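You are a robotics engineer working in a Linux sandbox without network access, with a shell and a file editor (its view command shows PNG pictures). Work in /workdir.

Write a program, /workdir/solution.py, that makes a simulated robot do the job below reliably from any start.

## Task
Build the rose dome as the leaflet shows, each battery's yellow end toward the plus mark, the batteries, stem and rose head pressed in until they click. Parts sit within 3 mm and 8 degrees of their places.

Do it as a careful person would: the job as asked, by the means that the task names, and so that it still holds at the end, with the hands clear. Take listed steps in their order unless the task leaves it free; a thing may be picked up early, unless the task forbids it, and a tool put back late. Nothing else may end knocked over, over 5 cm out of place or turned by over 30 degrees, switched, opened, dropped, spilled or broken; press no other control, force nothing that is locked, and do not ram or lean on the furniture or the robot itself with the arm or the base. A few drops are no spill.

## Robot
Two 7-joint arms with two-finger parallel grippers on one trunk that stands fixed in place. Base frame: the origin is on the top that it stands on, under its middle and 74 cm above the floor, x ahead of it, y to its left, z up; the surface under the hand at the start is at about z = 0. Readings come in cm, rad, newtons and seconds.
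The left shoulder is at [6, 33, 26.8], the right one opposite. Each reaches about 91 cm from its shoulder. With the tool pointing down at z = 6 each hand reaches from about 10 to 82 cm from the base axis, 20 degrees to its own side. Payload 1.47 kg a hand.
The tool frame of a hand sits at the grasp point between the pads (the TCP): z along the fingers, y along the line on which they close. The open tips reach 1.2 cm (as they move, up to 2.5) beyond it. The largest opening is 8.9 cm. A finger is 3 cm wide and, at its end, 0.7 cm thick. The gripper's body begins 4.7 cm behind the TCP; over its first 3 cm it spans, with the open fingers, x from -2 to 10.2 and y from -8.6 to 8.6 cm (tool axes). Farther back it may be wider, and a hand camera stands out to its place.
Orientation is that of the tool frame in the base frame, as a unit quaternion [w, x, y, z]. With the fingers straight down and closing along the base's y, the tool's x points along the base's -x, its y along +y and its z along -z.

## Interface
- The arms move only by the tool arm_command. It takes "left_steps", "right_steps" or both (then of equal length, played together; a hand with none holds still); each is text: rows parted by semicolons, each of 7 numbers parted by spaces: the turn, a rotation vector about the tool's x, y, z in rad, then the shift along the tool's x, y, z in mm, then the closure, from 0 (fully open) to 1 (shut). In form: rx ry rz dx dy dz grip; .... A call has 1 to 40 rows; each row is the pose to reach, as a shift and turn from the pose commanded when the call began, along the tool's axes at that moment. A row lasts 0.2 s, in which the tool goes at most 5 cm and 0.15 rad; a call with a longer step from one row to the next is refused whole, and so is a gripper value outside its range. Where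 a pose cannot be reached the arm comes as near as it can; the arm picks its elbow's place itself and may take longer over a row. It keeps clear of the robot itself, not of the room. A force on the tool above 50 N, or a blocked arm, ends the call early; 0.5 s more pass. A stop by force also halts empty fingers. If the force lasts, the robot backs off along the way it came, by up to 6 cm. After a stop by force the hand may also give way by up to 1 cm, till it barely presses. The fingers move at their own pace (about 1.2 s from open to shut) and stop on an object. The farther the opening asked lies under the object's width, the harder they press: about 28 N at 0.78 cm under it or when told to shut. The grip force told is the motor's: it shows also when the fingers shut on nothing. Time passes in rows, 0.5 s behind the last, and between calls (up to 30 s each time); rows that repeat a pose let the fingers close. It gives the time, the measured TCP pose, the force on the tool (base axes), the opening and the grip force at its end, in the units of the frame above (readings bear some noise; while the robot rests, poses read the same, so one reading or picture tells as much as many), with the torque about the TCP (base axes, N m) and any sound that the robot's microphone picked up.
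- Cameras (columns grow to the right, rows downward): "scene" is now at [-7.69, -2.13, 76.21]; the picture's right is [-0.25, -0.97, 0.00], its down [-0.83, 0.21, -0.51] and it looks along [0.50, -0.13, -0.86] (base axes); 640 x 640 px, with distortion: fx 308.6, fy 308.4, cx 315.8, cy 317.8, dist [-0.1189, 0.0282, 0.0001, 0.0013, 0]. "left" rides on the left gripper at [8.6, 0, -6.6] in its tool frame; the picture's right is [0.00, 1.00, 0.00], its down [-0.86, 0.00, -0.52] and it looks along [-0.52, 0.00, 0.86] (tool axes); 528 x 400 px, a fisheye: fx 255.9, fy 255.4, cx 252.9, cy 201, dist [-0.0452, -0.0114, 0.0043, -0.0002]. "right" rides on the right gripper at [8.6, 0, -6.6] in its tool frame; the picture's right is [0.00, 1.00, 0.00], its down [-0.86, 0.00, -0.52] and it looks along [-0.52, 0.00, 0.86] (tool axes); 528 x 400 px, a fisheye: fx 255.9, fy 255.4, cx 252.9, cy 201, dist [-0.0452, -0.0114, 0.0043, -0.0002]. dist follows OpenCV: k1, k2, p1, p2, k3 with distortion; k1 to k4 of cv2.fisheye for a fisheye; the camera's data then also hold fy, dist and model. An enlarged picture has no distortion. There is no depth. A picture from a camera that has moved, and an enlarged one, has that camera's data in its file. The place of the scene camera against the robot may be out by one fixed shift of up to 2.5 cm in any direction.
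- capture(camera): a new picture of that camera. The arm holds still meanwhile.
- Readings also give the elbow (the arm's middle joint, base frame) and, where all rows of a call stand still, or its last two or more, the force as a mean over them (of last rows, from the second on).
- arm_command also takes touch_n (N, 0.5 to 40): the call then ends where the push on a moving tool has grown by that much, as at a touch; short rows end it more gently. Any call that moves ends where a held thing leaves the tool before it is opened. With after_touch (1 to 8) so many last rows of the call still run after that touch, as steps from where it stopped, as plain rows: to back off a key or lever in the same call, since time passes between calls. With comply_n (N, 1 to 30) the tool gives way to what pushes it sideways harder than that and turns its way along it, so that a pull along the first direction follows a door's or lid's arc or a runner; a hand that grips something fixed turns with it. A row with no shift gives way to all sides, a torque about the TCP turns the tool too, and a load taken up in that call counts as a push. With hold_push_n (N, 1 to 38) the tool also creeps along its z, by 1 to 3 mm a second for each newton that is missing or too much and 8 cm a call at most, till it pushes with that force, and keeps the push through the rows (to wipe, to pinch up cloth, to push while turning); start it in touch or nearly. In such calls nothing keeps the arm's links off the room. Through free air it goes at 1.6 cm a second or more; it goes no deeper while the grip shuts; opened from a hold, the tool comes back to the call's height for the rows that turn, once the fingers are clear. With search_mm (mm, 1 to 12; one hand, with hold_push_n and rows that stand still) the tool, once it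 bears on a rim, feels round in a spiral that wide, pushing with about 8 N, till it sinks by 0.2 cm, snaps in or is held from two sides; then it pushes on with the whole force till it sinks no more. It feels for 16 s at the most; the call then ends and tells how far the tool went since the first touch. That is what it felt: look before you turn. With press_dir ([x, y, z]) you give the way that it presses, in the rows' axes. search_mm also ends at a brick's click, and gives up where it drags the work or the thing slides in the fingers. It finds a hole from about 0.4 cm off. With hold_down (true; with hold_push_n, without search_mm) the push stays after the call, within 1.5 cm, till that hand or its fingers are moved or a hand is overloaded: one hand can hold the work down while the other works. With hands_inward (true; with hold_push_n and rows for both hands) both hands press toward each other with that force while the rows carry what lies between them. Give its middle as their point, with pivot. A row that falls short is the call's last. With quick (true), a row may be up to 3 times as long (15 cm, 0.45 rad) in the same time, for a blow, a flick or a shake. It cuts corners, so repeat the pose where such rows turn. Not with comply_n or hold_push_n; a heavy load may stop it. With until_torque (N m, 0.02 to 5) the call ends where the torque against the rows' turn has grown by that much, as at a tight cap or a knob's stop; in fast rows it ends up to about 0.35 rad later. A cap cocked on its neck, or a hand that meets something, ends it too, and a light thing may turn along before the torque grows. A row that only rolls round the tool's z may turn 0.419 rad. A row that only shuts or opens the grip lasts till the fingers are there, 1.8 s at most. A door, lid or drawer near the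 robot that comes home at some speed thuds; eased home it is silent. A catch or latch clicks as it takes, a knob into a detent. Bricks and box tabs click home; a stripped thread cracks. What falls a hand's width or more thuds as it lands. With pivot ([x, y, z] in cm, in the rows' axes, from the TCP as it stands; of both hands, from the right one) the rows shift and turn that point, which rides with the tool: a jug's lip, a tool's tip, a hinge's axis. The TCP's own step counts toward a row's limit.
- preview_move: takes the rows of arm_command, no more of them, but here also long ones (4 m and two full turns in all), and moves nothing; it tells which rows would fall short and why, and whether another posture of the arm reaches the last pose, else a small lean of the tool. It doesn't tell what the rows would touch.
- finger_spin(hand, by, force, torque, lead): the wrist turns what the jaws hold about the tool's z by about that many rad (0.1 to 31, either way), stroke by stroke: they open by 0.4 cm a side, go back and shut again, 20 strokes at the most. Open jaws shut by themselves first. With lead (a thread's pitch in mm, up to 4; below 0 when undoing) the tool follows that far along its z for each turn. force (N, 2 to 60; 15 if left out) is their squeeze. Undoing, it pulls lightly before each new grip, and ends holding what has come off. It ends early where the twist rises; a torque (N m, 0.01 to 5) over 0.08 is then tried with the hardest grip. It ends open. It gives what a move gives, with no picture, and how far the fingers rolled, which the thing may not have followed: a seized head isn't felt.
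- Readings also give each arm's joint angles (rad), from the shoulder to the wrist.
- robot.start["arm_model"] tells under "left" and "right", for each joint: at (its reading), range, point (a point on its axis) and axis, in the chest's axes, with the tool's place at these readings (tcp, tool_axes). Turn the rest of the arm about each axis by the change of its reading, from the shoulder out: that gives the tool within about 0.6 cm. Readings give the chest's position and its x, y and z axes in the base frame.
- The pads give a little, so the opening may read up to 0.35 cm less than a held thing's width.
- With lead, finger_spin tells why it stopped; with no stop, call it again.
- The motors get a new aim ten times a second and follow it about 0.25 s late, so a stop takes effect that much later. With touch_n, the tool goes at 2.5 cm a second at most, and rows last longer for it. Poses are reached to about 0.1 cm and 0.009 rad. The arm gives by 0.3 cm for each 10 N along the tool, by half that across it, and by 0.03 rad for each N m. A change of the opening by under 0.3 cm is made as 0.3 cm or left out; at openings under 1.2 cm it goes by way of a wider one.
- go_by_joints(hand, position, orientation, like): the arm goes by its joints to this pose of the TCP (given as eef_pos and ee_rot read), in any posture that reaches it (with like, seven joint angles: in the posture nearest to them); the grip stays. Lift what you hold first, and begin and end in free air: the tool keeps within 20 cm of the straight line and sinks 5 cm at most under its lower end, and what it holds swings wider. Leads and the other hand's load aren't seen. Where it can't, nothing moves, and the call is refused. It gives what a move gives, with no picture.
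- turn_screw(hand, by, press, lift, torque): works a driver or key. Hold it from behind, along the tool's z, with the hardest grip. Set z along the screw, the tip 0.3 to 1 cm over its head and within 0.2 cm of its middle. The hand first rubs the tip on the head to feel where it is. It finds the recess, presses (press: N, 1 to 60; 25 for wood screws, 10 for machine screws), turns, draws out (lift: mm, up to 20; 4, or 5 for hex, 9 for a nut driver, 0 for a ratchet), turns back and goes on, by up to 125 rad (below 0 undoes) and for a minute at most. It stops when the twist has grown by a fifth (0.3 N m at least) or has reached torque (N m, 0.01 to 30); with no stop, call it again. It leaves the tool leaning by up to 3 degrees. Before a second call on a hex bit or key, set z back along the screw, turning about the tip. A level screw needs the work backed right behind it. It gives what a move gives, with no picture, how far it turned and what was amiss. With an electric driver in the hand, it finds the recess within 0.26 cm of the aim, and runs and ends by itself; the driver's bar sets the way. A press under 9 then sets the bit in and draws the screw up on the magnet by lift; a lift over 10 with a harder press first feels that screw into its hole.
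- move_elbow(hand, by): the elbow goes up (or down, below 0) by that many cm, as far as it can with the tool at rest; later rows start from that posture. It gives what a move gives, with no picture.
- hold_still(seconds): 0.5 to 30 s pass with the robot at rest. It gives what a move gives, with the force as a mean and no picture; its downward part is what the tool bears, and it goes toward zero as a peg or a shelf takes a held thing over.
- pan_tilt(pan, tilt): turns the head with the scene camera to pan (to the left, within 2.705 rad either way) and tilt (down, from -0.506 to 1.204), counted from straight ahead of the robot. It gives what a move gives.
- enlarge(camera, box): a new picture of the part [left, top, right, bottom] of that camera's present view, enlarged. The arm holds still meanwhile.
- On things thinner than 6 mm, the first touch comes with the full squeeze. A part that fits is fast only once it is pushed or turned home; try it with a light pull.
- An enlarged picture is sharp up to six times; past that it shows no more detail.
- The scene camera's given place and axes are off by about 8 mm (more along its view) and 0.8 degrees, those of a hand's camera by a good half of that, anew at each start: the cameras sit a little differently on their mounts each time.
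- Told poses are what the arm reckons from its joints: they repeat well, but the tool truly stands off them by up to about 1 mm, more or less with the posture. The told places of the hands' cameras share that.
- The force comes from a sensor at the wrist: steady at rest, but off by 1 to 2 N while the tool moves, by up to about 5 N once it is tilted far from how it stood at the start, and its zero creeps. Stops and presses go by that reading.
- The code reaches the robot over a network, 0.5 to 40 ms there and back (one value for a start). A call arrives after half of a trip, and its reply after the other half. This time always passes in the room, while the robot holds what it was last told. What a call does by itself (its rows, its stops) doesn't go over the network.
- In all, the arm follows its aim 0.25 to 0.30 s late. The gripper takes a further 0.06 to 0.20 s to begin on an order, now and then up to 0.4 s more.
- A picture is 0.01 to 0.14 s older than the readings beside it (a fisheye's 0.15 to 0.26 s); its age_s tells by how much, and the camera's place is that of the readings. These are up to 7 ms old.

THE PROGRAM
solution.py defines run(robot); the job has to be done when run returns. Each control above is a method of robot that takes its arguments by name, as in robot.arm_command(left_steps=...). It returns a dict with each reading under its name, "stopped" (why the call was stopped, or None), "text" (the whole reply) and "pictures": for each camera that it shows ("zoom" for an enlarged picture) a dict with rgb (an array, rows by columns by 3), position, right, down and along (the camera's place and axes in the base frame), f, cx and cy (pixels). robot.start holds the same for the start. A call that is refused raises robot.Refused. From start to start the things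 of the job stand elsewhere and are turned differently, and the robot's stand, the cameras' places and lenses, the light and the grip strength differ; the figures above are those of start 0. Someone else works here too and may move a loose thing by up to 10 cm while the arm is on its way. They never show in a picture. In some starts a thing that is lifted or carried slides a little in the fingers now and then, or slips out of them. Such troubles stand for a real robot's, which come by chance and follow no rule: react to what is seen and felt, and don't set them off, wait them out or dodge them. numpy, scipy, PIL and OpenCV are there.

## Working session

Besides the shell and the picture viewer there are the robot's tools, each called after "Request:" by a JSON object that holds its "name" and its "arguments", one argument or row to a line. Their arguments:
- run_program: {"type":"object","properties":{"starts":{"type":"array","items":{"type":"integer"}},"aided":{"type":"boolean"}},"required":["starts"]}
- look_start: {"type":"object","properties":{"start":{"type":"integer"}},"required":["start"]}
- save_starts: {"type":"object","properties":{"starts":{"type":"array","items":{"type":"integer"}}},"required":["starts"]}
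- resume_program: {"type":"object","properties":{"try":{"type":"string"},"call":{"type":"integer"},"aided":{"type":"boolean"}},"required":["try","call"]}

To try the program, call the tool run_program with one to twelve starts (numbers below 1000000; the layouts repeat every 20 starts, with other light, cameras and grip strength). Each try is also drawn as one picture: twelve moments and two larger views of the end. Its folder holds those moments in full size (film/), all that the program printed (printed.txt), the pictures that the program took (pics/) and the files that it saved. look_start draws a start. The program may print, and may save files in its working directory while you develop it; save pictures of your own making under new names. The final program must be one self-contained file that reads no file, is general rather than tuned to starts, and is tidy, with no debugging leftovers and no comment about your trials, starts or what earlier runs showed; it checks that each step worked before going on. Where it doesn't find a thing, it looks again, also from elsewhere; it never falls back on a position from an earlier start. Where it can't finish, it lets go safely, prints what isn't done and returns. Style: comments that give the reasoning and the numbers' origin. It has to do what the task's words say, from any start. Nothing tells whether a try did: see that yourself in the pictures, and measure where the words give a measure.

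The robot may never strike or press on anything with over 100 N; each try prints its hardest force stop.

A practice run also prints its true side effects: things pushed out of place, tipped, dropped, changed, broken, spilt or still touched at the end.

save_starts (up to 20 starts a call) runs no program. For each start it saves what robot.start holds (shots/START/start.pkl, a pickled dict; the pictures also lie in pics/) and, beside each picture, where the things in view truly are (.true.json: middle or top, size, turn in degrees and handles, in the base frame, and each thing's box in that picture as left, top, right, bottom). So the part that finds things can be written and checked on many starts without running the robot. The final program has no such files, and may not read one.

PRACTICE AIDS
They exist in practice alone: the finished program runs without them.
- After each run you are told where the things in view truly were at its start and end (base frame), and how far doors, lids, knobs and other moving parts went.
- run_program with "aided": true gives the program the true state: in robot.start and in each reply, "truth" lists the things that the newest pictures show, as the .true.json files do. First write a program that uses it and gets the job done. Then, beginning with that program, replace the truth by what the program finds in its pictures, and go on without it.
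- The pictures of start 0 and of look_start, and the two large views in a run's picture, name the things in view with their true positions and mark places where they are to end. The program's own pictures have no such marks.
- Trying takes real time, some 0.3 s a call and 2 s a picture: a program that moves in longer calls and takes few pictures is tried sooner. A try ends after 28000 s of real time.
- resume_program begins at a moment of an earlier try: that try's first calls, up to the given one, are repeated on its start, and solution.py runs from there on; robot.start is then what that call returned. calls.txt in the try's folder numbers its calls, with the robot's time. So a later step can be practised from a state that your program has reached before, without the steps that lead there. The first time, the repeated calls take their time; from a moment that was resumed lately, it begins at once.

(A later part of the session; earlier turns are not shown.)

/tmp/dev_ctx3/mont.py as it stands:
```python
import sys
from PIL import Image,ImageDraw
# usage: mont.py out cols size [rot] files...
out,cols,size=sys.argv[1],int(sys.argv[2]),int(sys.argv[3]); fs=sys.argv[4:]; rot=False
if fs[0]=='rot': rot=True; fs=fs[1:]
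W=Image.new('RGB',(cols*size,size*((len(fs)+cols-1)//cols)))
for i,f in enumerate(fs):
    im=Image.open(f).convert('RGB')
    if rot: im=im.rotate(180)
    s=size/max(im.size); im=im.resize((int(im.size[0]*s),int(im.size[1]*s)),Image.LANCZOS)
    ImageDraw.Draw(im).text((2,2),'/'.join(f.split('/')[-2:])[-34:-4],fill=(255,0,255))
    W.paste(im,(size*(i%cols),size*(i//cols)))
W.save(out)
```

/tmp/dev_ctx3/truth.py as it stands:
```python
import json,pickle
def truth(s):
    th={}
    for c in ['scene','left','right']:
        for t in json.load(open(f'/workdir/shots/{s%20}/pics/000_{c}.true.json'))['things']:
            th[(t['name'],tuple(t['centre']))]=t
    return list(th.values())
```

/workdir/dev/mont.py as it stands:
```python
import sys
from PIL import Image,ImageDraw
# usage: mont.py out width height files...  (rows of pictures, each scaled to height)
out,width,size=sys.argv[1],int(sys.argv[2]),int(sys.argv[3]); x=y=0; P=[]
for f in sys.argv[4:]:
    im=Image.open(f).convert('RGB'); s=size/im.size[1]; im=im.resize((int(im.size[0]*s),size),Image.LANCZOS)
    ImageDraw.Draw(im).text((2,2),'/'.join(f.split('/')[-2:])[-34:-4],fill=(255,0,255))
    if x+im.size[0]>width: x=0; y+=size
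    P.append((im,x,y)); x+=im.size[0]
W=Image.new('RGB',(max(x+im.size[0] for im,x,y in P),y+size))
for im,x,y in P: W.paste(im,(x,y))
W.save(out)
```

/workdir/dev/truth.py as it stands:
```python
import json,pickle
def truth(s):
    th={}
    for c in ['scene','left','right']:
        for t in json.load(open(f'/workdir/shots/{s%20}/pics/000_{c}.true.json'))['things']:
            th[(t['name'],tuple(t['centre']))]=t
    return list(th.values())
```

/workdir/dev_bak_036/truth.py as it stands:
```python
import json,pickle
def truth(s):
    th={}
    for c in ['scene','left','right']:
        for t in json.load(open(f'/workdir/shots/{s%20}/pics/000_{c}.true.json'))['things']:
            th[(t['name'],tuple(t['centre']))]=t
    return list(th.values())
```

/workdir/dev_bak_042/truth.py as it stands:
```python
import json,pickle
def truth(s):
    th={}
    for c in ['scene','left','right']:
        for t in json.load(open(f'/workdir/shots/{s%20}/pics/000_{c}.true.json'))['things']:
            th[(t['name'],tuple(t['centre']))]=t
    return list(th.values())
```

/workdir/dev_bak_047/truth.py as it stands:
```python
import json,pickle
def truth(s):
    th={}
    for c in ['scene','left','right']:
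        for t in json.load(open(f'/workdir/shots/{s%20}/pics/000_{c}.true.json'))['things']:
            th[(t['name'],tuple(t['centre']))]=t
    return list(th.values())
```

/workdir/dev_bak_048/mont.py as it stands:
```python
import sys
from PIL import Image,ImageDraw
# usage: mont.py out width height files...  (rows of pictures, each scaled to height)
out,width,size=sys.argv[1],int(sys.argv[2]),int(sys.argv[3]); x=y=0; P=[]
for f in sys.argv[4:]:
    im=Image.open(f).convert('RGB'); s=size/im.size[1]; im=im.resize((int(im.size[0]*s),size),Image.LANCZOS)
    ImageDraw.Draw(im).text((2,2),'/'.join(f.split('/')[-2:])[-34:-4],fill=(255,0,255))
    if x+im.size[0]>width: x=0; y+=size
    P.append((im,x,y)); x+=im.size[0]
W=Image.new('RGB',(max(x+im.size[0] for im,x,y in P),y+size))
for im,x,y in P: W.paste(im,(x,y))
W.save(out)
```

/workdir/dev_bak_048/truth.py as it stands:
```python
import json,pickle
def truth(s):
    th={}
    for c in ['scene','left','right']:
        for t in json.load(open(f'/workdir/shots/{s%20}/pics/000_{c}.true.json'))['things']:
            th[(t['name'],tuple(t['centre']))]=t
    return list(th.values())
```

```bash
cd /workdir && cat dev/f_table.py; cat dev/y_dev.py; cat dev/mk.sh; cat dev/fake.py
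```

```text
# ---------------------------------------------------------------- what is known of the table

# The top, the wall behind it, and the mast of the scene camera: foot, neck, bar and leaning post.
ROOM = [lambda points: points[..., 2], lambda points: 76 - points[..., 0],
        cylinder([0, 0], 5, 4.5), cylinder([0, 0], 3.5, 8), block(Pose([-1, 0, 8.7]), np.array([7, 1.8, 1.2])),
        block(Pose([-9.5, 0, 45], rot(-0.26 * Y)), np.array([1.2, 1, 37]))]
FEET = np.array([[6, 33], [6, -33], [0, 0]])   # of the arms and of the mast


def unseen(points):
    """While the tall things are not found, they may be anywhere but right at the arms' feet."""
    at_foot = length(points[..., None, :2] - FEET[:2]).min(-1) < 15
    return np.where(at_foot, 50.0, points[..., 2] - LEAFLET_TOP - 0.5)


def clutter(leaflet_y, points):
    """The table is 128 cm wide, with the leaflet near its middle. Other things stand in its far corners and on desks beside it."""
    x, y, z = points[..., 0], points[..., 1] - leaflet_y, points[..., 2]
    return np.minimum(np.maximum(72 - np.abs(y - 4), z - 22), np.maximum.reduce([63.5 - x, 44 - np.abs(y - 10), z - 12]))


class Table:
    """The things and where they were last seen."""

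    def __init__(self):
        self.leaflet, self.boards, self.base, self.parts = Leaflet(), make_boards(), Base(), make_parts()
        self.cover, self.ring, self.stem = self.parts[2:5]
        self.rose, self.dome = self.parts[8:10]
        # Plain shapes are looked for last, when the others have claimed their places.
        self.things = [self.leaflet, *self.boards, self.base] + [self.parts[i] for i in (2, 8, 9, 10, 0, 1, 5, 6, 3, 7, 4)]
        self.blind = True     # a tall thing may stand anywhere
        self.base_yaw = 0.0   # kept for when the cover hides the marks that show it

    def built(self):
        return [self.base] + [part for part in self.parts if part.seat is not None]

    def obstacles(self, ignore=()):
        known = [thing for thing in self.things if thing.pose and thing not in ignore]
        return (ROOM + [partial(clutter, self.leaflet.last_place[1])] + [unseen] * self.blind
                + [distance for thing in known for distance in thing.obstacles()])

    def record(self, thing, pose):
        """Note a thing's pose; what is built into the base goes with the base."""
        thing.pose = pose
        if pose:
            thing.last_place = thing.place
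        if thing is self.base:
            self.base_yaw = pose.yaw if pose else self.base_yaw
            for part in self.built()[1:]:
                part.pose = pose and pose * part.seat
        board = self.boards[0]
        if thing is self.stem and pose and board.pose and board.pose.inverse()(pose.p)[0] > 0:
            board.pose = board.pose * upright([0, 0, 0], np.pi)   # the stem tells its ends apart

    def on_base(self, thing):
        return bool(self.base.pose and length((thing.place - self.base.place)[:2]) < 4)

    def floor(self, p):
        """The height of what a thing at p stands on."""
        tops = [board.half[2] for board in self.boards
                if board.pose and (np.abs(board.pose.inverse()(p))[:2] < board.half[:2]).all()]
        if self.base.pose:
            out = length((p - self.base.place)[:2])
            tops += [top for radius, top in ((PLINTH_R, PLINTH_TOP), (5.3, DECK + 2.4 * bool(self.cover.seat))) if out < radius]
        return max(tops, default=0.0)

    def plausible(self, thing, p, view=None):
        """Not so out of reach, where it was looked for in vain, or with the leaflet in the way: it shows the parts too."""
        if not -5 < p[0] < 75.5 or length(p[:2] - FEET).min() < 7:
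            return False
        if sum(length((p - miss)[:2]) < 1.5 for miss in thing.misses) > 1:
            return False
        if thing is self.leaflet:
            return p[0] > 35 and abs(p[1]) < 35
        if abs(p[1] - self.leaflet.last_place[1] - 4) > 66 or clutter(self.leaflet.last_place[1], p) < 0.5:
            return False
        if view is None or self.leaflet.pose is None:
            return True
        return self.leaflet.obstacles()[0](p + np.linspace(0.02, 1, 40)[:, None] * (view.camera.p - p)).min() > -0.3

    def vacant(self, thing, p):
        return not any(other is not thing and other.pose and other.seat is None and other.core and thing.core
                       and length((other.place - p)[:2]) < other.core + thing.core - 0.5
                       for other in self.things)

    def strays(self, part, view):
        """The places of patches of the part's colour that no other part explains."""
        tint = view.shades @ part.tint
        table = cv2.resize(ndimage.median_filter(tint[4::8, 4::8], 17), tint.shape[::-1])   # the light is uneven
        marked = np.uint8(ndimage.binary_opening(tint - table > 0.3))
        for other in self.parts:
            if other is not part and other.pose and not other.clear and (other.tint is part.tint or other is self.rose):
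                for *middle, radius in other.spheres(other.pose):
                    at = view.pixels(np.array(middle))
                    cv2.circle(marked, (int(at[0]), int(at[1])), int((radius + 0.8) * view.scale(middle)), 0, -1)
        _, _, stats, middles = cv2.connectedComponentsWithStats(cv2.dilate(marked, np.ones((3, 3))))
        # Lying on edge it shows about a tenth of the disc that it would fill.
        disc, places = np.pi * (part.solid[:, 3] + length(part.solid[:, :3] - part.solid[:, :3].mean(0))).max() ** 2, []
        for area, ray in zip(stats[1:, cv2.CC_STAT_AREA], view.rays(middles[1:])):
            place = view.camera.p
            for height in (1.0, None):
                place = view.camera.p + ray * ((height or self.floor(place) + 1) - view.camera.p[2]) / ray[2]
            if 0.04 < area / view.scale(place) ** 2 / disc < 1.5 and view.shows(place) and self.plausible(part, place, view):
                places.append(place)
        return places

    def looks(self, thing):
        """The thing as it shows from above at this stage of the build."""
        if thing is self.base and self.cover.seat:
            return self.base.domed if self.dome.seat else self.base.covered
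        return thing

    def spot(self, thing, views, near=None, radius=34.0, strict=1.0):
        """Scan the views for a thing, near a place or under each camera; records it if it is seen."""
        shown = self.looks(thing)
        plan = turned(Pose(thing.raised * UP), shown.plan)
        hits = [(score, pose, view) for view in views
                for pose, score in scan(view, plan, shown.yaws(), view.camera.p if near is None else near, radius, shown.pitch)
                if score > 0.6 * shown.sure and self.plausible(thing, pose.p, view) and self.vacant(thing, pose.p)]

        def merit(hit):
            """A second view that agrees settles close calls."""
            same = [score for score, pose, view in hits if view is not hit[2] and length(pose.p - hit[1].p) < 2.5]
            return hit[0] + 0.15 * max(same, default=0)
        sure = [hit for hit in hits if hit[0] >= strict * shown.sure]
        if not sure:
            return False
        _, pose, view = max(sure, key=merit)
        # On a board, it is nearer to the camera along the same line of sight.
        higher = max(0, self.floor(pose.p) - thing.raised) if thing.core and thing is not self.base else 0
        sight = view.camera.p - pose.p - plan[:, 2].mean() * UP
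        pose = pose.shifted(higher * sight / sight[2] + thing.raised * UP)
        self.record(thing, thing.from_scan(pose, view) if shown is thing else upright(pose.p, self.base_yaw))
        return True

    def refresh(self, view, things):
        """Bring up to date those things that the view should show; gives what is no longer to be seen."""
        missing = []
        for thing in things:
            if thing.pose and not thing.askew and (thing is self.base or self.vacant(thing, thing.place)):
                place = thing.place
                if view.shows(upright(at_height(place, thing.raised), thing.pose.yaw)(self.looks(thing).plan[:, :3])).mean() > 0.85:
                    # Someone may have moved it by up to 10 cm; if not, a fainter trace in its place will do.
                    if not any(self.spot(thing, [view], place, *how) for how in ((2.5,), (13,), (1.5, 0.65))):
                        missing.append(thing)
                    elif length((thing.place - place)[:2]) > 1.5: log("MOVED", thing.name, place, thing.place)   #D
        return missing

# dev helpers
import pickle, time, sys
from PIL import Image
np.set_printoptions(precision=2,suppress=True,linewidth=220,legacy='1.25')
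_log=[None,0,time.process_time()]
def log(*a):
    if _log[0] is None: _log[0]=open('log.txt','a')
    print(*a,file=_log[0],flush=True)
def keep(name,view):
    d={k:((v.p,v.R) if isinstance(v,Pose) else v) for k,v in view.__dict__.items() if k not in('shades','rgb')}
    Image.fromarray(view.rgb).save(name+'.png'); pickle.dump(d,open(name+'.pkl','wb'))
def load(name):
    v=View.__new__(View); d=pickle.load(open(name,'rb'))
    v.__dict__={k:(Pose(*x) if k in('told','camera','tool') and x is not None else x) for k,x in d.items()}; v.__dict__.setdefault('gap',8.88); v.__dict__.setdefault('load',())
    if 'rgb' not in d: v.rgb=np.array(Image.open(name[:-4]+'.png').convert('RGB'))
    return v
def draw(view,pose,outline,name=None,im=None,col=(255,0,255)):
    im=view.rgb.copy() if im is None else im
    for u in in_picture(view,pose,outline)[1]: cv2.circle(im,(int(round(u[0]*16)),int(round(u[1]*16))),20,col,-1,cv2.LINE_AA,4)
    if name: Image.fromarray(im).save(name+'.png')
    return im
def show(name,views,marks):
    _log[1]+=1; name='%03d_%s'%(_log[1],name.split()[-1] if ' ' not in name else name.split('_')[0]+'_'+name.split()[-1])
    views=views if isinstance(views,list) else [views]; ims=[]
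    for k,v in enumerate(views):
        keep(f'v{name}{k}',v); im=v.rgb.copy()
        for j,(p,o) in enumerate(marks): draw(v,p,o,im=im,col=((255,0,255),(0,255,255))[j%2])
        ims.append(cv2.resize(im,(528,528)))
    Image.fromarray(np.hstack(ims)).save(f's{name}.jpg',quality=85); pickle.dump([(p.p,p.R) for p,_ in marks],open(f'm{name}.pkl','wb')); log('  [%s cpu %.0f]'%(name,time.process_time()-_log[2]))
def log_things(c):
    log('things',[(t.name.split()[-1],t.pose and t.place.round(1).tolist()) for t in c.things])
def _pp(p): return p and (p.p,p.R)
def checkpoint(j,part):
    k=j.parts.index(part)
    pickle.dump(dict(clock=j.last['clock'],yaw=j.base_yaw,things=[(_pp(t.pose),_pp(t.seat),t.last_place) for t in j.things],
        hands=[(_pp(h.mount),_pp(h.camera),_pp(h.aim),h.closure) for h in j.hands]),open(f'cp{k}.pkl','wb'))
def resumed(j):
    import glob,os
    if j.last['clock']<1: return False
    d=pickle.load(open('/workdir/resume.pkl','rb')); P=lambda x:x and Pose(*x)
    for t,(a,b,c) in zip(j.things,d['things']): t.pose,t.seat,t.last_place=P(a),P(b),c
    for h,(a,b,c,e) in zip(j.hands,d['hands']): h.mount,h.camera,h.aim,h.closure=P(a),P(b),P(c),e
    j.base_yaw=d['yaw']; j.blind=False; j.calibrated=True; return True

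import os
def start_no():
    try: return int(os.getcwd().split('start')[-1].split('/')[0])
    except Exception: return -1
def true_of(j,part,near,hand):
    T=[t for t in j.robot.capture(camera='scene').get('truth',[])+j.robot.capture(camera=hand.name).get('truth',[]) if t['name'].split()[-1]==part.name.split()[-1]]
    return min(T,key=lambda t:length((np.array(t['centre'])-near)[:2]),default=None)
def shake_off(j,hand,rnd,side=4.5,tilt=.6):
    part=hand.part; hand.glide(hand.aim*Pose([0,rnd.uniform(-side,side),0]))
    c=hand.aim(hand.held.p); w=unit(rnd.normal(size=3)*[1,1,0])*rnd.uniform(.3,1)*tilt*(not part.heavy)
    ends=[hand.aim.turned(rot(a*UP)@w,c).shifted(.7*UP) for a in ROUND]
    cost=hand.postures([[hand.aim,hand.aim.toward(e,.5),e] for e in ends],hand.gap)[0]
    if np.isfinite(cost.min()): hand.go([[ends[rnd.choice(np.flatnonzero(np.isfinite(cost)))]]])
    hand.part=None; part.last_place=c
    hand.closure=float(np.clip(1-(hand.gap+1.5)/FULL_GAP,0,1)); v=rnd.normal(size=3)*[.35,.35,0]
    hand.send([hand.aim.shifted(v*k) for k in range(1,5)]); log('DROPPED',part.name,c,w); return c
def experiment(j):
    import traceback
    n=start_no(); log('start',n,os.getcwd())
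    if 2000<=n<3000: return forced(j,n)
    if not 1000<=n<2000: return False
    rnd=np.random.default_rng(n); j.survey(); P=j.parts
    def truth(part,hand):
        t=true_of(j,part,part.last_place,hand); log('TRUE',part.name,t and (t['centre'],t['tilt'])); return t
    f0=j.find
    def find(part):
        try: f0(part)
        finally: truth(part,j.hands[int(part.last_place[1]<0)])
    j.find=find
    for k in [(5,7,10,4),(6,3,5,4),(10,7,6,3),(3,10,4,5)][n//100%4]:
      part=P[k]
      try:
        log('=====',part.name,j.last['clock'])
        for _ in range(3):
            hand=j.take(part,j.ways_aside)
            if hand is None: log('TROUBLE no take'); break
            hand.go([[w[0].shifted(rnd.uniform(4,12)*UP)*hand.held.inverse()] for w in j.ways_aside(part,3) if abs(w[0].p[1])<42])
            c=shake_off(j,hand,rnd,1,1.5); j.let_go(); j.find(part)
            if part.pose.tilt>.6: break
        for _ in range(3):
            try:
                j.let_go()
                if part.pose is None: j.find(part)
                if part is j.stem:
                    j.build_in(part); truth(part,j.builder[0])
                else: j.stand_up(part)
                log('TROUBLE none: RECOVERED',part.name); break
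            except Trouble as e:
                log('TROUBLE',repr(e))
                if isinstance(e,Lost): j.record(part,None)
      except Exception as e: log('TROUBLE',traceback.format_exc()[-600:]); j.let_go()
    return True

def forced(j,n):
    """Whole build with forced drops; parts chosen by the hundreds digit."""
    rnd=np.random.default_rng(n); P=j.parts; g=n//100%10
    todo={0:[4,5,6,10],1:[0,3,5,7],2:[1,4,7,8],3:[2,3,6,10],4:[4,5],5:[3,6,7,10]}.get(g) or list(rnd.choice([0,1,2,3,4,5,6,7,8,10],4,replace=False))
    p0,f0,b0=j.put_in,j.find,j.build_in
    def truth(part):
        t=true_of(j,part,part.last_place,j.hands[int(part.last_place[1]<0)]); log('TRUE',part.name,t and (t['centre'],t['tilt']))
    def find(part):
        try: f0(part)
        finally: truth(part)
    def put_in(hand):
        part=hand.part; k=P.index(part)
        if k not in todo: return p0(hand)
        todo.remove(k); now=hand.aim*hand.held; s=min(rnd.uniform(0,1.15),1)*(k!=10 or .6); z=max(now.p[2],6)+s*(j.build_top()+4-6)*(k!=10 or .6)
        c=at_height(now.p+s*(j.base.place-now.p),z)
        hand.go([[upright(c+d*UP,a)*Pose(R=now.R)*hand.held.inverse()] for a in ROUND for d in (0,6)],[d for a in ROUND for d in (0,6)])
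        shake_off(j,hand,rnd,.1,1.5*(k!=2 or .3)); raise Lost(part,'was dropped')
    def build_in(part):
        if j.last['clock']>2600: raise j.robot.Refused('dev time is up')
        b0(part)
    j.find,j.put_in,j.build_in=find,put_in,build_in
    return False
#!/bin/bash
# dev build (with logging) -> solution.py and dev/lib.py; "mk.sh final" strips the dev lines (#D); #F lines are final-only
cd /workdir
if [ "$1" = final ]; then cat dev/[a-h]_*.py | grep -v '#D$' | sed 's/   #F$//' > solution.py; else cat dev/[a-h]_*.py dev/y_dev.py | grep -v '#F$' > dev/lib.py; cp dev/lib.py solution.py; fi
python3 -c "import solution"; wc -l solution.py
import sys,os,pickle,time; sys.path.insert(0,'/workdir/dev')
import lib; from lib import *
from truth import truth
class Fake:
    class Refused(Exception): pass
    def __init__(s,n):
        s.start=pickle.load(open(f'/workdir/shots/{n}/start.pkl','rb')); s.state={k:v for k,v in s.start.items() if k not in('pictures','arm_model')}; s.calls=0; s.joint=0; s.least=(9,)
    def put(s,h,q,pose):
        x,y,z,w=Rotation.from_matrix(pose.R).as_quat(); s.state=dict(s.state); s.state.update({h.name+'_joint angles':list(q),h.name+'_eef_pos':list(pose.p),h.name+'_ee_rot':[w,x,y,z],'stopped':None,'heard':None})
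    def hand(s,n): return s.job.hands[n=='right']
    def go_by_joints(s,hand,position,orientation,like):
        w,x,y,z=orientation; s.put(s.hand(hand),like,Pose(position,Rotation.from_quat([x,y,z,w]).as_matrix())); s.joint+=1; return s.state
    def arm_command(s,left_steps=None,right_steps=None,**o):
        h=s.hand('left' if left_steps else 'right'); q=h.q[None]; s.calls+=1
        for r in (left_steps or right_steps).split(';'):
            v=np.array(r.split(),float); P=h.aim*Pose(v[3:6]/10,rot(v[:3])); q,ok=h.chain.solve(P.p[None],P.R[None],q,6)
        s.put(h,q[0],P if ok[0] else h.chain.pose(q[0])); g=FULL_GAP*(1-v[6])
        s.state[h.name+'_finger_force']=5
        if 'touch_n' in o and h.part: s.put(h,q[0],P.shifted(.8*UP)); s.state['stopped']='touch as much as was asked'
        s.state[h.name+'_finger_gap']=np.mean(s.part.widths) if s.part and abs(g-s.part.squeeze)<.01 else g
        return s.state
def setup(n):
    r=Fake(n); j=Job(r); r.job=j; r.part=None; bats=[0,1]
    for t in truth(n):
        nm=t['name'].split()[-1]; c=np.array(t['centre']); y=np.radians(t['yaw']); z=t['foot_top_z'][0]
        if nm=='block': continue
        th=j.parts[bats.pop(0)] if nm=='battery' else next(x for x in j.things if x.name.split()[-1]==nm)
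        if nm=='trio': c=c-.55*heading(y)
        if nm=='leaflet': c=c-9.65*heading(y+np.pi/2); y+=np.pi/2
        th.pose=upright(at_height(c,z),y); th.last_place=th.place
        if nm=='head': th.pose=ROSE[n](j)
    return r,j
V=lambda n:[load(f'/workdir/sv/{n}/w{k}.pkl') for k in range(7)]
def rose(n):
    def f(j):
        t=next(t for t in truth(n) if t['name'].endswith('head')); c=np.array(t['centre']); vs=V(n); v=min([v for v in vs if v.shows(c)],key=lambda v:length((v.camera.p-c)[:2]))
        j.rose.pose=None; assert j.spot(j.rose,[v],c,5); P=j.rose.pose; d=heading(bearing(P.axis))*np.sin(np.radians(t['tilt']))+UP*np.cos(np.radians(t['tilt']))
        return j.rose.lying(c-3.15*d,c+1.05*d)
    return f
ROSE={n:rose(n) for n in range(20)}
def stub():
  Job.centre_dome=lambda s,p:None
  Hand.shot=lambda s,p,r:type('V',(),{})(); Job.refresh=lambda s,*v:[]; Job.gauge_base=lambda s,*v:None; Job.gauge_held=lambda s,h:None; lib.show=lambda *a:None
  Job.lower=lambda s,h,p:h.glide(p*h.held.inverse()) or True
  tk=Job.take
  def take(s,p,e): s.robot.part=p; return tk(s,p,e)
  Job.take=take
  Thing.gauge=Rose.gauge=Part.gauge_built=Rose.gauge_built=Bow.gauge_built=lambda s,v,g:(g,1.0); Job.press=lambda s,h,c:setattr(s,"clicks",s.clicks+1) or True
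if __name__=='__main__':
  stub()
  for n in map(int,sys.argv[1:]):
    lib._log[0]=open(f'/tmp/fake{n}.txt','w'); r,j=setup(n); t0=time.time(); out=[]
    for t in j.things:
        if t.pose is None and t not in j.boards: out.append('no '+t.name); v=V(n); j.spot(t,v)
    for h in j.hands: h.follow([Pose(at_height(h.aim.p,38),h.aim.R)])
    j.blind=False
    for p in j.parts:
        log('=====',p.name)
        try: j.build_in(p); out.append([h for h in j.hands if h.pose.p[0]>0][0].name[0])
        except Trouble as e:
            out.append(f'[{p.name}: {e}]'); 
            for h in j.hands: h.part=None
            p.seat=j.free_seats(p)[0]; p.pose=j.base.pose*p.seat
            for h in j.hands:
                if h.pose.p[2]<28: h.follow([h.aim.shifted(8*UP)])
    print(n,'%.0fs'%(time.time()-t0),r.joint,r.calls,*out,flush=True)
```

```bash
cd /workdir && ls runs | grep 049; head -c 5000 runs/049_start2113/log.txt | cut -c1-260; echo; cat runs/049_start2113/printed.txt | head -20
```

```text
049_start2002
049_start2003
049_start2007
049_start2108
049_start2111
049_start2113
049_start2205
049_start2216
049_start2310
049_start2319
start 2113 /workdir/runs/049_start2113
  [001_glance_base cpu 8]
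glance base right [ 36.19 -10.59  -0.  ] missing []
  [002_tips cpu 9]
tips right 1.0 free [0.033, 0.007, -0.032] [ 0.57 -0.18 -1.09]
mount right [ 0.61 -0.24 -1.06] [-0. -0. -0.] [ 36.8  -10.8   -0.03] 172.7 [0.02 0.02 0.01 0.02 0.03 0.01]
  [003_glance_base cpu 10]
glance base left [ 37.65 -10.66  -0.  ] missing []
  [004_tips cpu 11]
tips left 1.0 free [0.009, 0.045, -0.018] [0.48 0.21 0.08]
mount left [0.54 0.18 0.06] [0. 0. 0.] [ 36.86 -10.86  -0.02] 172.6 [0.01 0.04 0.01 0.03 0.01 0.02]
things [('leaflet', [56.5, -1.5, 0.0]), ('board', [37.9, 33.8, 0.0]), ('rest', [28.1, 14.2, 0.0]), ('base', [36.9, -10.9, -0.0]), ('cover', [11.9, -13.0, 0.0]), ('head', [49.5, 12.8, 2.5]), ('dome', [56.4, -32.3, 0.0]), ('bow', [37.7, -38.3, 0.0]), ('battery',
===== battery 114.6
plan battery 0 []
  [005_glance_battery cpu 12]
glance battery left [25.62  6.4   0.  ] missing ['battery', 'battery']
TROUBLE battery the battery is gone from where it was
===== battery 118.5
FIND battery
  [006_find cpu 12]
  rest 0 0 0.89 tilt 1
  [007_rest_battery cpu 16]
size up battery [26.28  6.63 -0.06] tilt 1 score 0.89
TRUE battery ([26.3, 6.6, 0.7], 0)
plan battery 0 []
plan battery 23 [(1.9, 'l', -0.0, 0.62), (2.3, 'r', -0.0, 0.62), (2.3, 'r', -0.0, 0.62)]
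plan battery 0 []
plan battery 0 []
MAKE WAY battery
plan battery 0 []
MAKE WAY battery
plan battery 0 []
plan battery 0 []
TROUBLE battery no hand has room to take it and build it in
===== battery 135.2
plan battery 0 []
plan battery 23 [(2.0, 'l', -0.0, 0.62), (2.3, 'r', -0.0, 0.62), (2.3, 'r', -0.0, 0.62)]
plan battery 0 []
plan battery 0 []
MAKE WAY battery
plan battery 0 []
MAKE WAY battery
plan battery 0 []
plan battery 0 []
TROUBLE battery no hand has room to take it and build it in
===== battery 143.4
plan battery 0 []
plan battery 23 [(2.0, 'l', -0.0, 0.62), (2.3, 'r', -0.0, 0.62), (2.3, 'r', -0.0, 0.62)]
plan battery 0 []
plan battery 0 []
MAKE WAY battery
plan battery 0 []
MAKE WAY battery
plan battery 0 []
plan battery 0 []
TROUBLE battery no hand has room to take it and build it in
===== battery 143.4
plan battery 0 []
plan battery 23 [(2.0, 'l', -0.0, 0.62), (2.3, 'r', -0.0, 0.62), (2.3, 'r', -0.0, 0.62)]
plan battery 0 []
plan battery 0 []
MAKE WAY battery
plan battery 0 []
MAKE WAY battery
plan battery 0 []
plan battery 0 []
TROUBLE battery no hand has room to take it and build it in
===== battery 143.4
plan battery 0 []
plan battery 23 [(2.0, 'l', -0.0, 0.62), (2.3, 'r', -0.0, 0.62), (2.3, 'r', -0.0, 0.62)]
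plan battery 0 []
plan battery 0 []
MAKE WAY battery
plan battery 0 []
MAKE WAY battery
plan battery 0 []
plan battery 0 []
TROUBLE battery no hand has room to take it and build it in
===== battery 143.4
plan battery 0 []
plan battery 23 [(2.0, 'l', -0.0, 0.62), (2.3, 'r', -0.0, 0.62), (2.3, 'r', -0.0, 0.62)]
plan battery 0 []
plan battery 0 []
MAKE WAY battery
plan battery 0 []
MAKE WAY battery
plan battery 0 []
plan battery 0 []
TROUBLE battery no hand has room to take it and build it in
GAVE UP the battery would not go in
END 152.4

battery: the battery is gone from where it was
battery: no hand has room to take it and build it in
battery: no hand has room to take it and build it in
battery: no hand has room to take it and build it in
battery: no hand has room to take it and build it in
battery: no hand has room to take it and build it in
battery: no hand has room to take it and build it in
Stopped: the battery would not go in.
Not built in: battery, battery, moss cover, light ring, stem, leaf pair, leaf trio, sepal star, rose head, dome, bow.
```

```bash
cd /workdir && for s in 2002 2007 2216 2003; do echo "## $s"; grep -E "^(=====|TROUBLE|TRUE|size up|turned over|tipped|STOP|TRAVEL|SLIP|DROPPED|plan|MAKE|GAVE)" runs/049_start$s/log.txt | cut -c1-200 | awk '/===== stem/{f=1} f' | head -34; done
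```

```text
## 2002
===== stem 361.1
plan stem 48 [(1.6, 'l', -0.0, 1.04), (1.6, 'l', -0.0, 1.03), (1.6, 'l', -0.0, 1.03)]
plan stem 47 [(1.5, 'l', -0.0, 1.05), (1.5, 'l', -0.0, 1.05), (1.5, 'l', -0.0, 1.06)]
DROPPED stem [21.71 -1.49 12.66] [ 0.24 -0.56  0.  ]
TROUBLE stem the stem was dropped
===== stem 391.8
size up stem [ 26.25 -17.36   0.7 ] tilt 95 score 0.79
TRUE stem ([25.3, -13.6, 0.5], 94)
plan stem 2 [(6.2, 'r', 1.2, 0.48), (6.8, 'l', 1.2, 0.48)]
TROUBLE stem there is no room to bring it over the base
===== stem 469.2
plan stem 0 []
plan stem 0 []
plan stem 0 []
plan stem 0 []
MAKE WAY stem
plan stem 0 []
plan stem 0 []
TROUBLE stem no hand has room to take it and build it in
===== stem 485.3
plan stem 0 []
plan stem 0 []
plan stem 0 []
plan stem 0 []
MAKE WAY stem
plan stem 0 []
plan stem 0 []
TROUBLE stem no hand has room to take it and build it in
===== stem 485.3
plan stem 0 []
plan stem 0 []
plan stem 0 []
plan stem 0 []
MAKE WAY stem
## 2007
===== stem 339.8
plan stem 48 [(1.4, 'l', -0.0, 1.03), (1.4, 'l', -0.0, 1.05), (1.4, 'l', -0.0, 1.04)]
plan stem 47 [(1.5, 'l', -0.0, 1.07), (1.5, 'l', -0.0, 1.06), (1.5, 'l', -0.0, 1.07)]
DROPPED stem [36.82 -0.72 12.27] [-1.04  0.33  0.  ]
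TROUBLE stem the stem was dropped
===== stem 367.4
size up stem [34.76 -1.69  9.1 ] tilt 119 score 0.17
size up stem [ 36.43 -14.65   0.85] tilt 94 score 0.77
TRUE stem ([32.6, -13.9, 0.5], 94)
plan stem 0 []
plan stem 0 []
plan stem 0 []
plan stem 0 []
MAKE WAY stem
plan stem 0 []
plan stem 0 []
TROUBLE stem no hand has room to take it and build it in
===== stem 425.3
plan stem 0 []
plan stem 0 []
plan stem 0 []
plan stem 0 []
MAKE WAY stem
plan stem 0 []
plan stem 0 []
TROUBLE stem no hand has room to take it and build it in
===== stem 435.1
plan stem 0 []
plan stem 0 []
plan stem 0 []
plan stem 0 []
MAKE WAY stem
plan stem 0 []
plan stem 0 []
## 2216
===== stem 403.0
plan stem 48 [(1.5, 'l', -0.0, 1.05), (1.5, 'l', -0.0, 1.05), (1.5, 'l', -0.0, 1.05)]
plan stem 47 [(1.5, 'l', -0.0, 1.06), (1.5, 'l', -0.0, 1.06), (1.5, 'l', -0.0, 1.06)]
DROPPED stem [41.72 39.69  8.37] [-0.53  0.6   0.  ]
TROUBLE stem the stem was dropped
===== stem 428.7
size up stem [37.44 37.63  1.79] tilt 94 score 0.73
TRUE stem ([33.1, 37.8, 1.5], 94)
plan stem 0 []
plan stem 0 []
plan stem 0 []
plan stem 0 []
MAKE WAY stem
plan stem 0 []
plan stem 0 []
TROUBLE stem no hand has room to take it and build it in
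===== stem 449.7
plan stem 0 []
plan stem 0 []
plan stem 0 []
plan stem 0 []
MAKE WAY stem
plan stem 0 []
plan stem 0 []
TROUBLE stem no hand has room to take it and build it in
===== stem 459.5
plan stem 0 []
plan stem 0 []
plan stem 0 []
plan stem 0 []
MAKE WAY stem
plan stem 0 []
plan stem 0 []
TROUBLE stem no hand has room to take it and build it in
## 2003
===== stem 331.7
plan stem 48 [(1.5, 'l', -0.0, 1.03), (1.5, 'l', -0.0, 1.04), (1.5, 'l', -0.0, 1.05)]
plan stem 48 [(1.5, 'l', -0.0, 1.01), (1.5, 'l', -0.0, 1.03), (1.5, 'l', -0.0, 1.04)]
DROPPED stem [46.17 29.58  9.85] [0.16 0.58 0.  ]
TROUBLE stem the stem was dropped
===== stem 358.5
size up stem [42.18 28.71  1.86] tilt 95 score 0.72
TRUE stem ([38.1, 27.6, 1.5], 95)
plan stem 1 [(9.0, 'r', 1.05, 0.15)]
plan stem 0 []
plan stem 0 []
plan stem 0 []
plan stem 0 []
MAKE WAY stem
plan stem 0 []
plan stem 0 []
TROUBLE stem no hand has room to take it and build it in
===== stem 404.6
plan stem 0 []
plan stem 0 []
plan stem 0 []
plan stem 0 []
MAKE WAY stem
plan stem 0 []
plan stem 0 []
TROUBLE stem no hand has room to take it and build it in
===== stem 412.2
plan stem 0 []
plan stem 0 []
plan stem 0 []
plan stem 0 []
MAKE WAY stem
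plan stem 0 []
plan stem 0 []
```

```bash
cd /workdir && grep things runs/049_start2113/log.txt; ls runs/049_start2113; python3 dev/mont.py /tmp/m.jpg 1600 530 runs/049_start2113/s005*.jpg runs/049_start2113/s006*.jpg runs/049_start2113/s007*.jpg; python3 -c "
import sys; sys.path.insert(0,'dev')
from truth import truth
for t in truth(13): print(t['name'],t['centre'],t['yaw'],t['tilt'])
"
```

```text
things [('leaflet', [56.5, -1.5, 0.0]), ('board', [37.9, 33.8, 0.0]), ('rest', [28.1, 14.2, 0.0]), ('base', [36.9, -10.9, -0.0]), ('cover', [11.9, -13.0, 0.0]), ('head', [49.5, 12.8, 2.5]), ('dome', [56.4, -32.3, 0.0]), ('bow', [37.7, -38.3, 0.0]), ('battery', [25.6, 6.4, 0.0]), ('battery', [27.2, 7.2, 0.0]), ('pair', [24.6, 38.2, 0.0]), ('trio', [29.6, 27.0, 1.0]), ('ring', [55.0, 24.0, 0.0]), ('star', [63.2, 31.2, 0.0]), ('stem', [43.5, 41.4, 1.2])]
calls.txt
cp0.pkl
film
film.png
log.txt
m001_glance_base.pkl
m002_tips.pkl
m003_glance_base.pkl
m004_tips.pkl
m005_glance_battery.pkl
m006_find.pkl
m007_rest_battery.pkl
pics
printed.txt
s001_glance_base.jpg
s002_tips.jpg
s003_glance_base.jpg
s004_tips.jpg
s005_glance_battery.jpg
s006_find.jpg
s007_rest_battery.jpg
solution.py
v001_glance_base0.pkl
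v001_glance_base0.png
v002_tips0.pkl
v002_tips0.png
v003_glance_base0.pkl
v003_glance_base0.png
v004_tips0.pkl
v004_tips0.png
v005_glance_battery0.pkl
v005_glance_battery0.png
v006_find0.pkl
v006_find0.png
v007_rest_battery0.pkl
v007_rest_battery0.png
v007_rest_battery1.pkl
v007_rest_battery1.png
v007_rest_battery2.pkl
v007_rest_battery2.png
v007_rest_battery3.pkl
v007_rest_battery3.png
marble dome base [36.9, -10.9, 3.2] 173.0 0
moss cover [11.8, -13.3, 2.0] 29.0 0
light ring [55.3, 23.8, 0.6] 51.0 0
large leaf pair [24.6, 38.0, 0.9] 131.0 0
small leaf trio [30.1, 26.6, 1.9] -60.0 0
sepal star [63.7, 31.2, 0.6] 20.0 0
clear dome [56.5, -32.5, 10.4] 104.0 0
satin bow [37.5, -38.4, 1.4] 18.0 0
battery [23.2, -9.9, 0.7] -36.0 0
battery [26.3, 6.6, 0.7] -41.0 0
rose stem [43.6, 41.2, 5.1] -101.0 0
silk rose head [50.3, 13.3, 2.0] 109.0 77
battery rest [28.3, 14.5, 0.6] -90.0 0
peg board [38.0, 33.7, 1.4] -101.0 0
leaflet [66.6, -2.3, 13.3] -92.0 0
```

View /tmp/m.jpg

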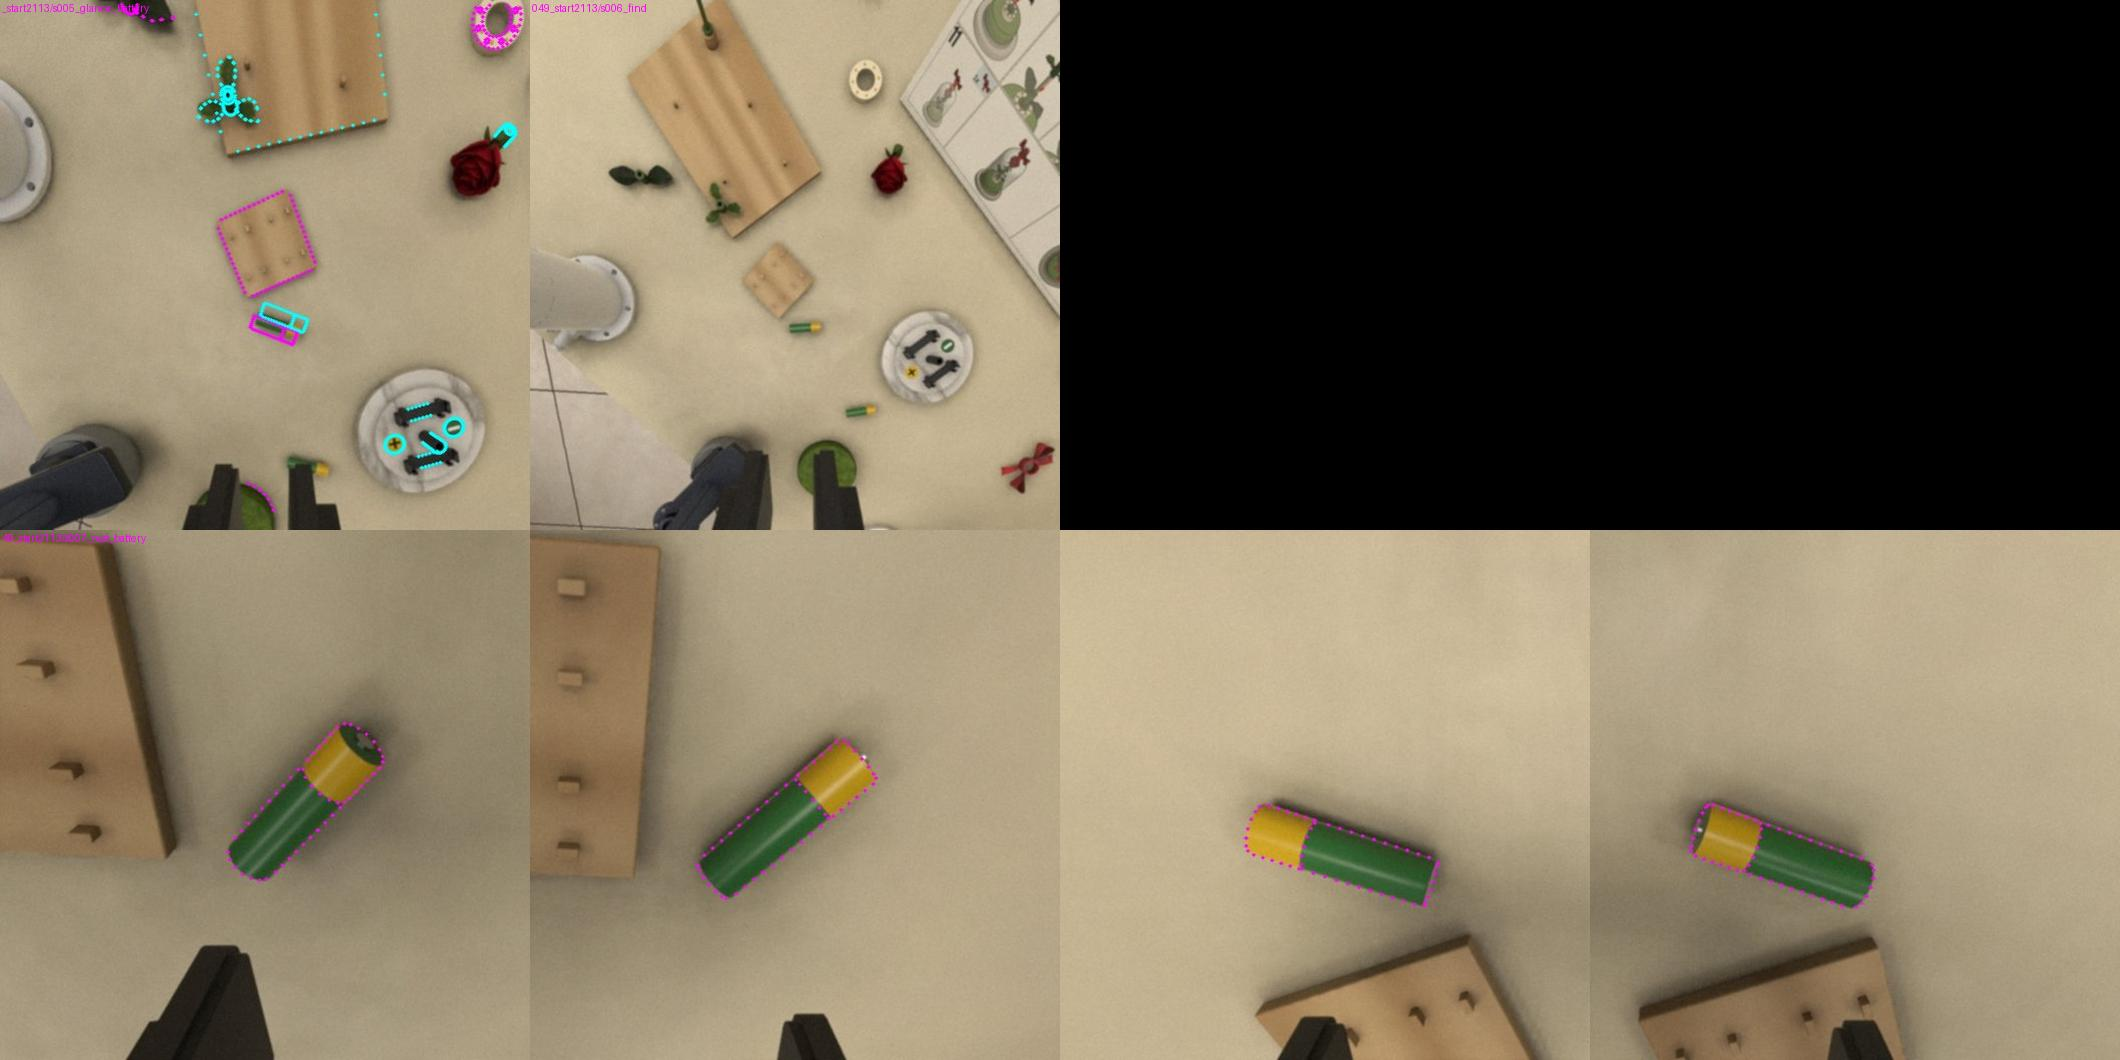

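```bash
cd /workdir && grep -n -E "^(=====|TROUBLE|TRUE|size up|STOP|TRAVEL|SLIP|DROPPED|MOVED|things|glance|FIND)" runs/049_start2111/log.txt | cut -c1-330 | awk '/===== leaf pair/{f=1} f' | head -36; grep things runs/049_start2111/log.txt; grep -o "force on the tool[^,]*\|[0-9.]* N[^,]*" runs/049_start2111/calls.txt | head
```

```text
265:===== leaf pair 934.2
268:glance leaf pair left [46.09 41.96  1.  ] missing []
274:DROPPED leaf pair [39.05 17.65 14.04] [0.46 0.5  0.  ]
275:TROUBLE leaf pair the leaf pair was dropped
276:===== leaf pair 960.8
277:FIND leaf pair
283:size up leaf pair [43.28 26.46  1.67] tilt 84 score 0.58
284:TRUE leaf pair ([42.9, 25.7, 1.7], 84)
295:TROUBLE leaf pair no hand has room to take it and build it in
296:===== leaf pair 997.8
304:TROUBLE leaf pair no hand has room to take it and build it in
305:===== leaf pair 1004.2
313:TROUBLE leaf pair no hand has room to take it and build it in
314:===== leaf pair 1004.2
322:TROUBLE leaf pair no hand has room to take it and build it in
323:===== leaf pair 1004.2
331:TROUBLE leaf pair no hand has room to take it and build it in
332:===== leaf pair 1004.2
340:TROUBLE leaf pair no hand has room to take it and build it in
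things [('leaflet', [57.9, -7.2, 0.0]), ('board', [49.7, 33.3, 0.0]), ('rest', [28.4, 14.9, 0.0]), ('base', [36.3, -1.9, -0.0]), ('cover', [17.4, -21.6, 0.0]), ('head', [61.1, 28.6, 2.5]), ('dome', [46.8, -26.4, 0.0]), ('bow', [30.9, -43.4, 0.0]), ('battery', [43.4, 11.8, 0.0]), ('battery', [30.2, -14.2, 0.0]), ('pair', [46.0, 41.9, 1.0]), ('trio', [35.0, 23.6, 0.0]), ('ring', [11.3, 6.6, 0.0]), ('star', [21.9, 24.0, 0.0]), ('stem', [53.4, 42.0, 1.2])]
```

```bash
cd /workdir && grep -n -E "^(=====|TROUBLE|TRUE|size up|STOP|TRAVEL|SLIP|DROPPED|MOVED|glance|FIND)" runs/049_start2111/log.txt | cut -c1-420 | head -64 | tail -58; python3 -c "
import sys; sys.path.insert(0,'dev')
from truth import truth
print([t['centre'] for t in truth(11) if 'dome' in t['name']])"
```

```text
23:===== battery 140.7
24:FIND battery
31:size up battery [34.28 -1.59  2.38] tilt 27 score 0.12
37:size up battery [34.98 -3.94  2.51] tilt 27 score 0.13
43:size up battery [34.45 -4.08  2.6 ] tilt 25 score 0.18
46:size up battery [49.85  2.68  0.01] tilt 1 score 0.88
47:TRUE battery ([49.9, 2.7, 0.7], 173)
50:glance battery left [49.86  2.66  0.  ] missing []
72:glance base left [36.31 -2.   -0.  ] missing []
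73:===== battery 315.2
76:glance battery left [ 30.41 -14.5    0.  ] missing []
99:glance base left [36.33 -2.02 -0.  ] missing []
100:===== moss cover 368.9
103:glance moss cover left [ 17.42 -22.03   0.  ] missing []
120:glance base left [36.27 -1.92  0.  ] missing []
121:===== light ring 420.4
124:glance light ring right [11.08  6.78  0.  ] missing []
130:DROPPED light ring [27.21  1.23  9.93] [-0.6  -0.86 -0.  ]
131:TROUBLE light ring the light ring was dropped
132:===== light ring 459.9
134:FIND light ring
143:size up light ring [24.97 -2.2   2.73] tilt 180 score 0.00
151:size up light ring [22.23 -2.52  2.28] tilt 90 score 0.00
159:size up light ring [38.27  9.63  3.88] tilt 90 score 0.00
160:TRAVEL STOPPED right stopped (right hand): the force on the tool passed its limit at 111 N (the readings are from after the stop); the commanded pose is now the measured one [ 47.32 -17.66  18.64] [ 37.94 -14.37   9.  ]
161:TRAVEL STOPPED right stopped (right hand): the force on the tool passed its limit at 83 N (the readings are from after the stop); the commanded pose is now the measured one [ 40.3  -13.98  18.42] [ 28.95 -14.58   9.  ]
162:TRAVEL STOPPED right stopped (right hand): the force on the tool passed its limit at 61 N (the readings are from after the stop); the commanded pose is now the measured one [ 41.15 -13.92  18.51] [ 40.49 -16.31   9.  ]
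163:TRAVEL STOPPED right stopped (right hand): the held thing left the tool; the commanded pose is now the measured one [ 41.19 -13.86  18.6 ] [ 26.49 -16.64   9.  ]
164:TRAVEL STOPPED right stopped (right hand): the force on the tool passed its limit at 82 N (the readings are from after the stop); the commanded pose is now the measured one [ 41.26 -13.28  18.36] [ 37.94 -14.37  12.  ]
165:TRAVEL STOPPED right stopped (right hand): the held thing left the tool; the commanded pose is now the measured one [ 35.38 -12.82  18.31] [ 28.95 -14.58  12.  ]
166:TRAVEL STOPPED right stopped (right hand): the force on the tool passed its limit at 108 N (the readings are from after the stop); the commanded pose is now the measured one [ 39.   -12.4   18.63] [ 40.44 -14.31  12.  ]
167:TRAVEL STOPPED right stopped (right hand): the force on the tool passed its limit at 75 N (the readings are from after the stop); the commanded pose is now the measured one [ 33.84 -12.58  18.31] [ 26.45 -14.64  12.  ]
168:TRAVEL STOPPED right None [ 29.6  -14.28  18.18] [ 28.95 -14.58  17.  ]
169:TRAVEL STOPPED right None [ 38.2  -14.23  18.23] [ 37.94 -14.37  17.  ]
170:TRAVEL STOPPED right None [ 40.53 -14.18  18.23] [ 40.44 -14.31  17.  ]
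171:TRAVEL STOPPED right None [ 27.06 -14.34  18.42] [ 26.45 -14.64  17.  ]
172:TRAVEL STOPPED right stopped (right hand): the held thing left the tool; the commanded pose is now the measured one [ 27.21 -14.81  19.14] [ 28.95 -14.58  24.  ]
174:TRUE light ring ([12.4, -14.3, 0.6], 0)
175:TROUBLE light ring the right hand was stopped on its way: the pose is out of reach
176:===== light ring 651.2
178:FIND light ring
180:TRAVEL STOPPED left stopped (left hand): the force on the tool passed its limit at 95 N (the readings are from after the stop); the commanded pose is now the measured one [27.33 -4.06 18.43] [24.76 -3.49  9.  ]
181:TRAVEL STOPPED left stopped (left hand): the force on the tool passed its limit at 63 N (the readings are from after the stop); the commanded pose is now the measured one [27.22 -1.79 16.14] [25.09  5.51  9.  ]
182:TRAVEL STOPPED left stopped (left hand): the force on the tool passed its limit at 50 N (the readings are from after the stop); the commanded pose is now the measured one [26.8  -3.44 15.88] [22.67 -5.91  9.  ]
190:size up light ring [27.74  5.52  1.15] tilt 180 score 0.04
191:TRAVEL STOPPED right None [18.14 -9.66 13.36] [ 17.71 -10.13  12.  ]
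192:TRAVEL STOPPED right None [18.13 -9.65 13.36] [ 17.71 -10.13  12.  ]
197:size up light ring [ 12.26 -14.33  -0.04] tilt 0 score 0.63
198:TRUE light ring ([12.4, -14.3, 0.6], 0)
201:glance light ring left [ 12.26 -14.53   0.  ] missing []
203:TRAVEL STOPPED left stopped (left hand): the force on the tool passed its limit at 116 N (the readings are from after the stop); the commanded pose is now the measured one [10.84 -7.71 12.92] [10.83 -7.55  9.88]
204:TRAVEL STOPPED left stopped (left hand): the force on the tool passed its limit at 50 N (the readings are from after the stop); the commanded pose is now the measured one [ 12.89 -12.36  12.48] [ 12.55 -11.71   9.88]
205:TRAVEL STOPPED left None [ 14.23 -14.53  11.42] [ 13.51 -14.02   9.88]
206:TRAVEL STOPPED left None [11.24 -8.46 11.56] [10.83 -7.55  9.88]
211:TROUBLE light ring the base is gone from where it was
212:===== light ring 785.4
214:FIND base
216:TRUE base ([34.8, 0.4, 3.2], 0)
[[36.3, -1.8, 3.2], [47.1, -26.4, 10.4]]
```

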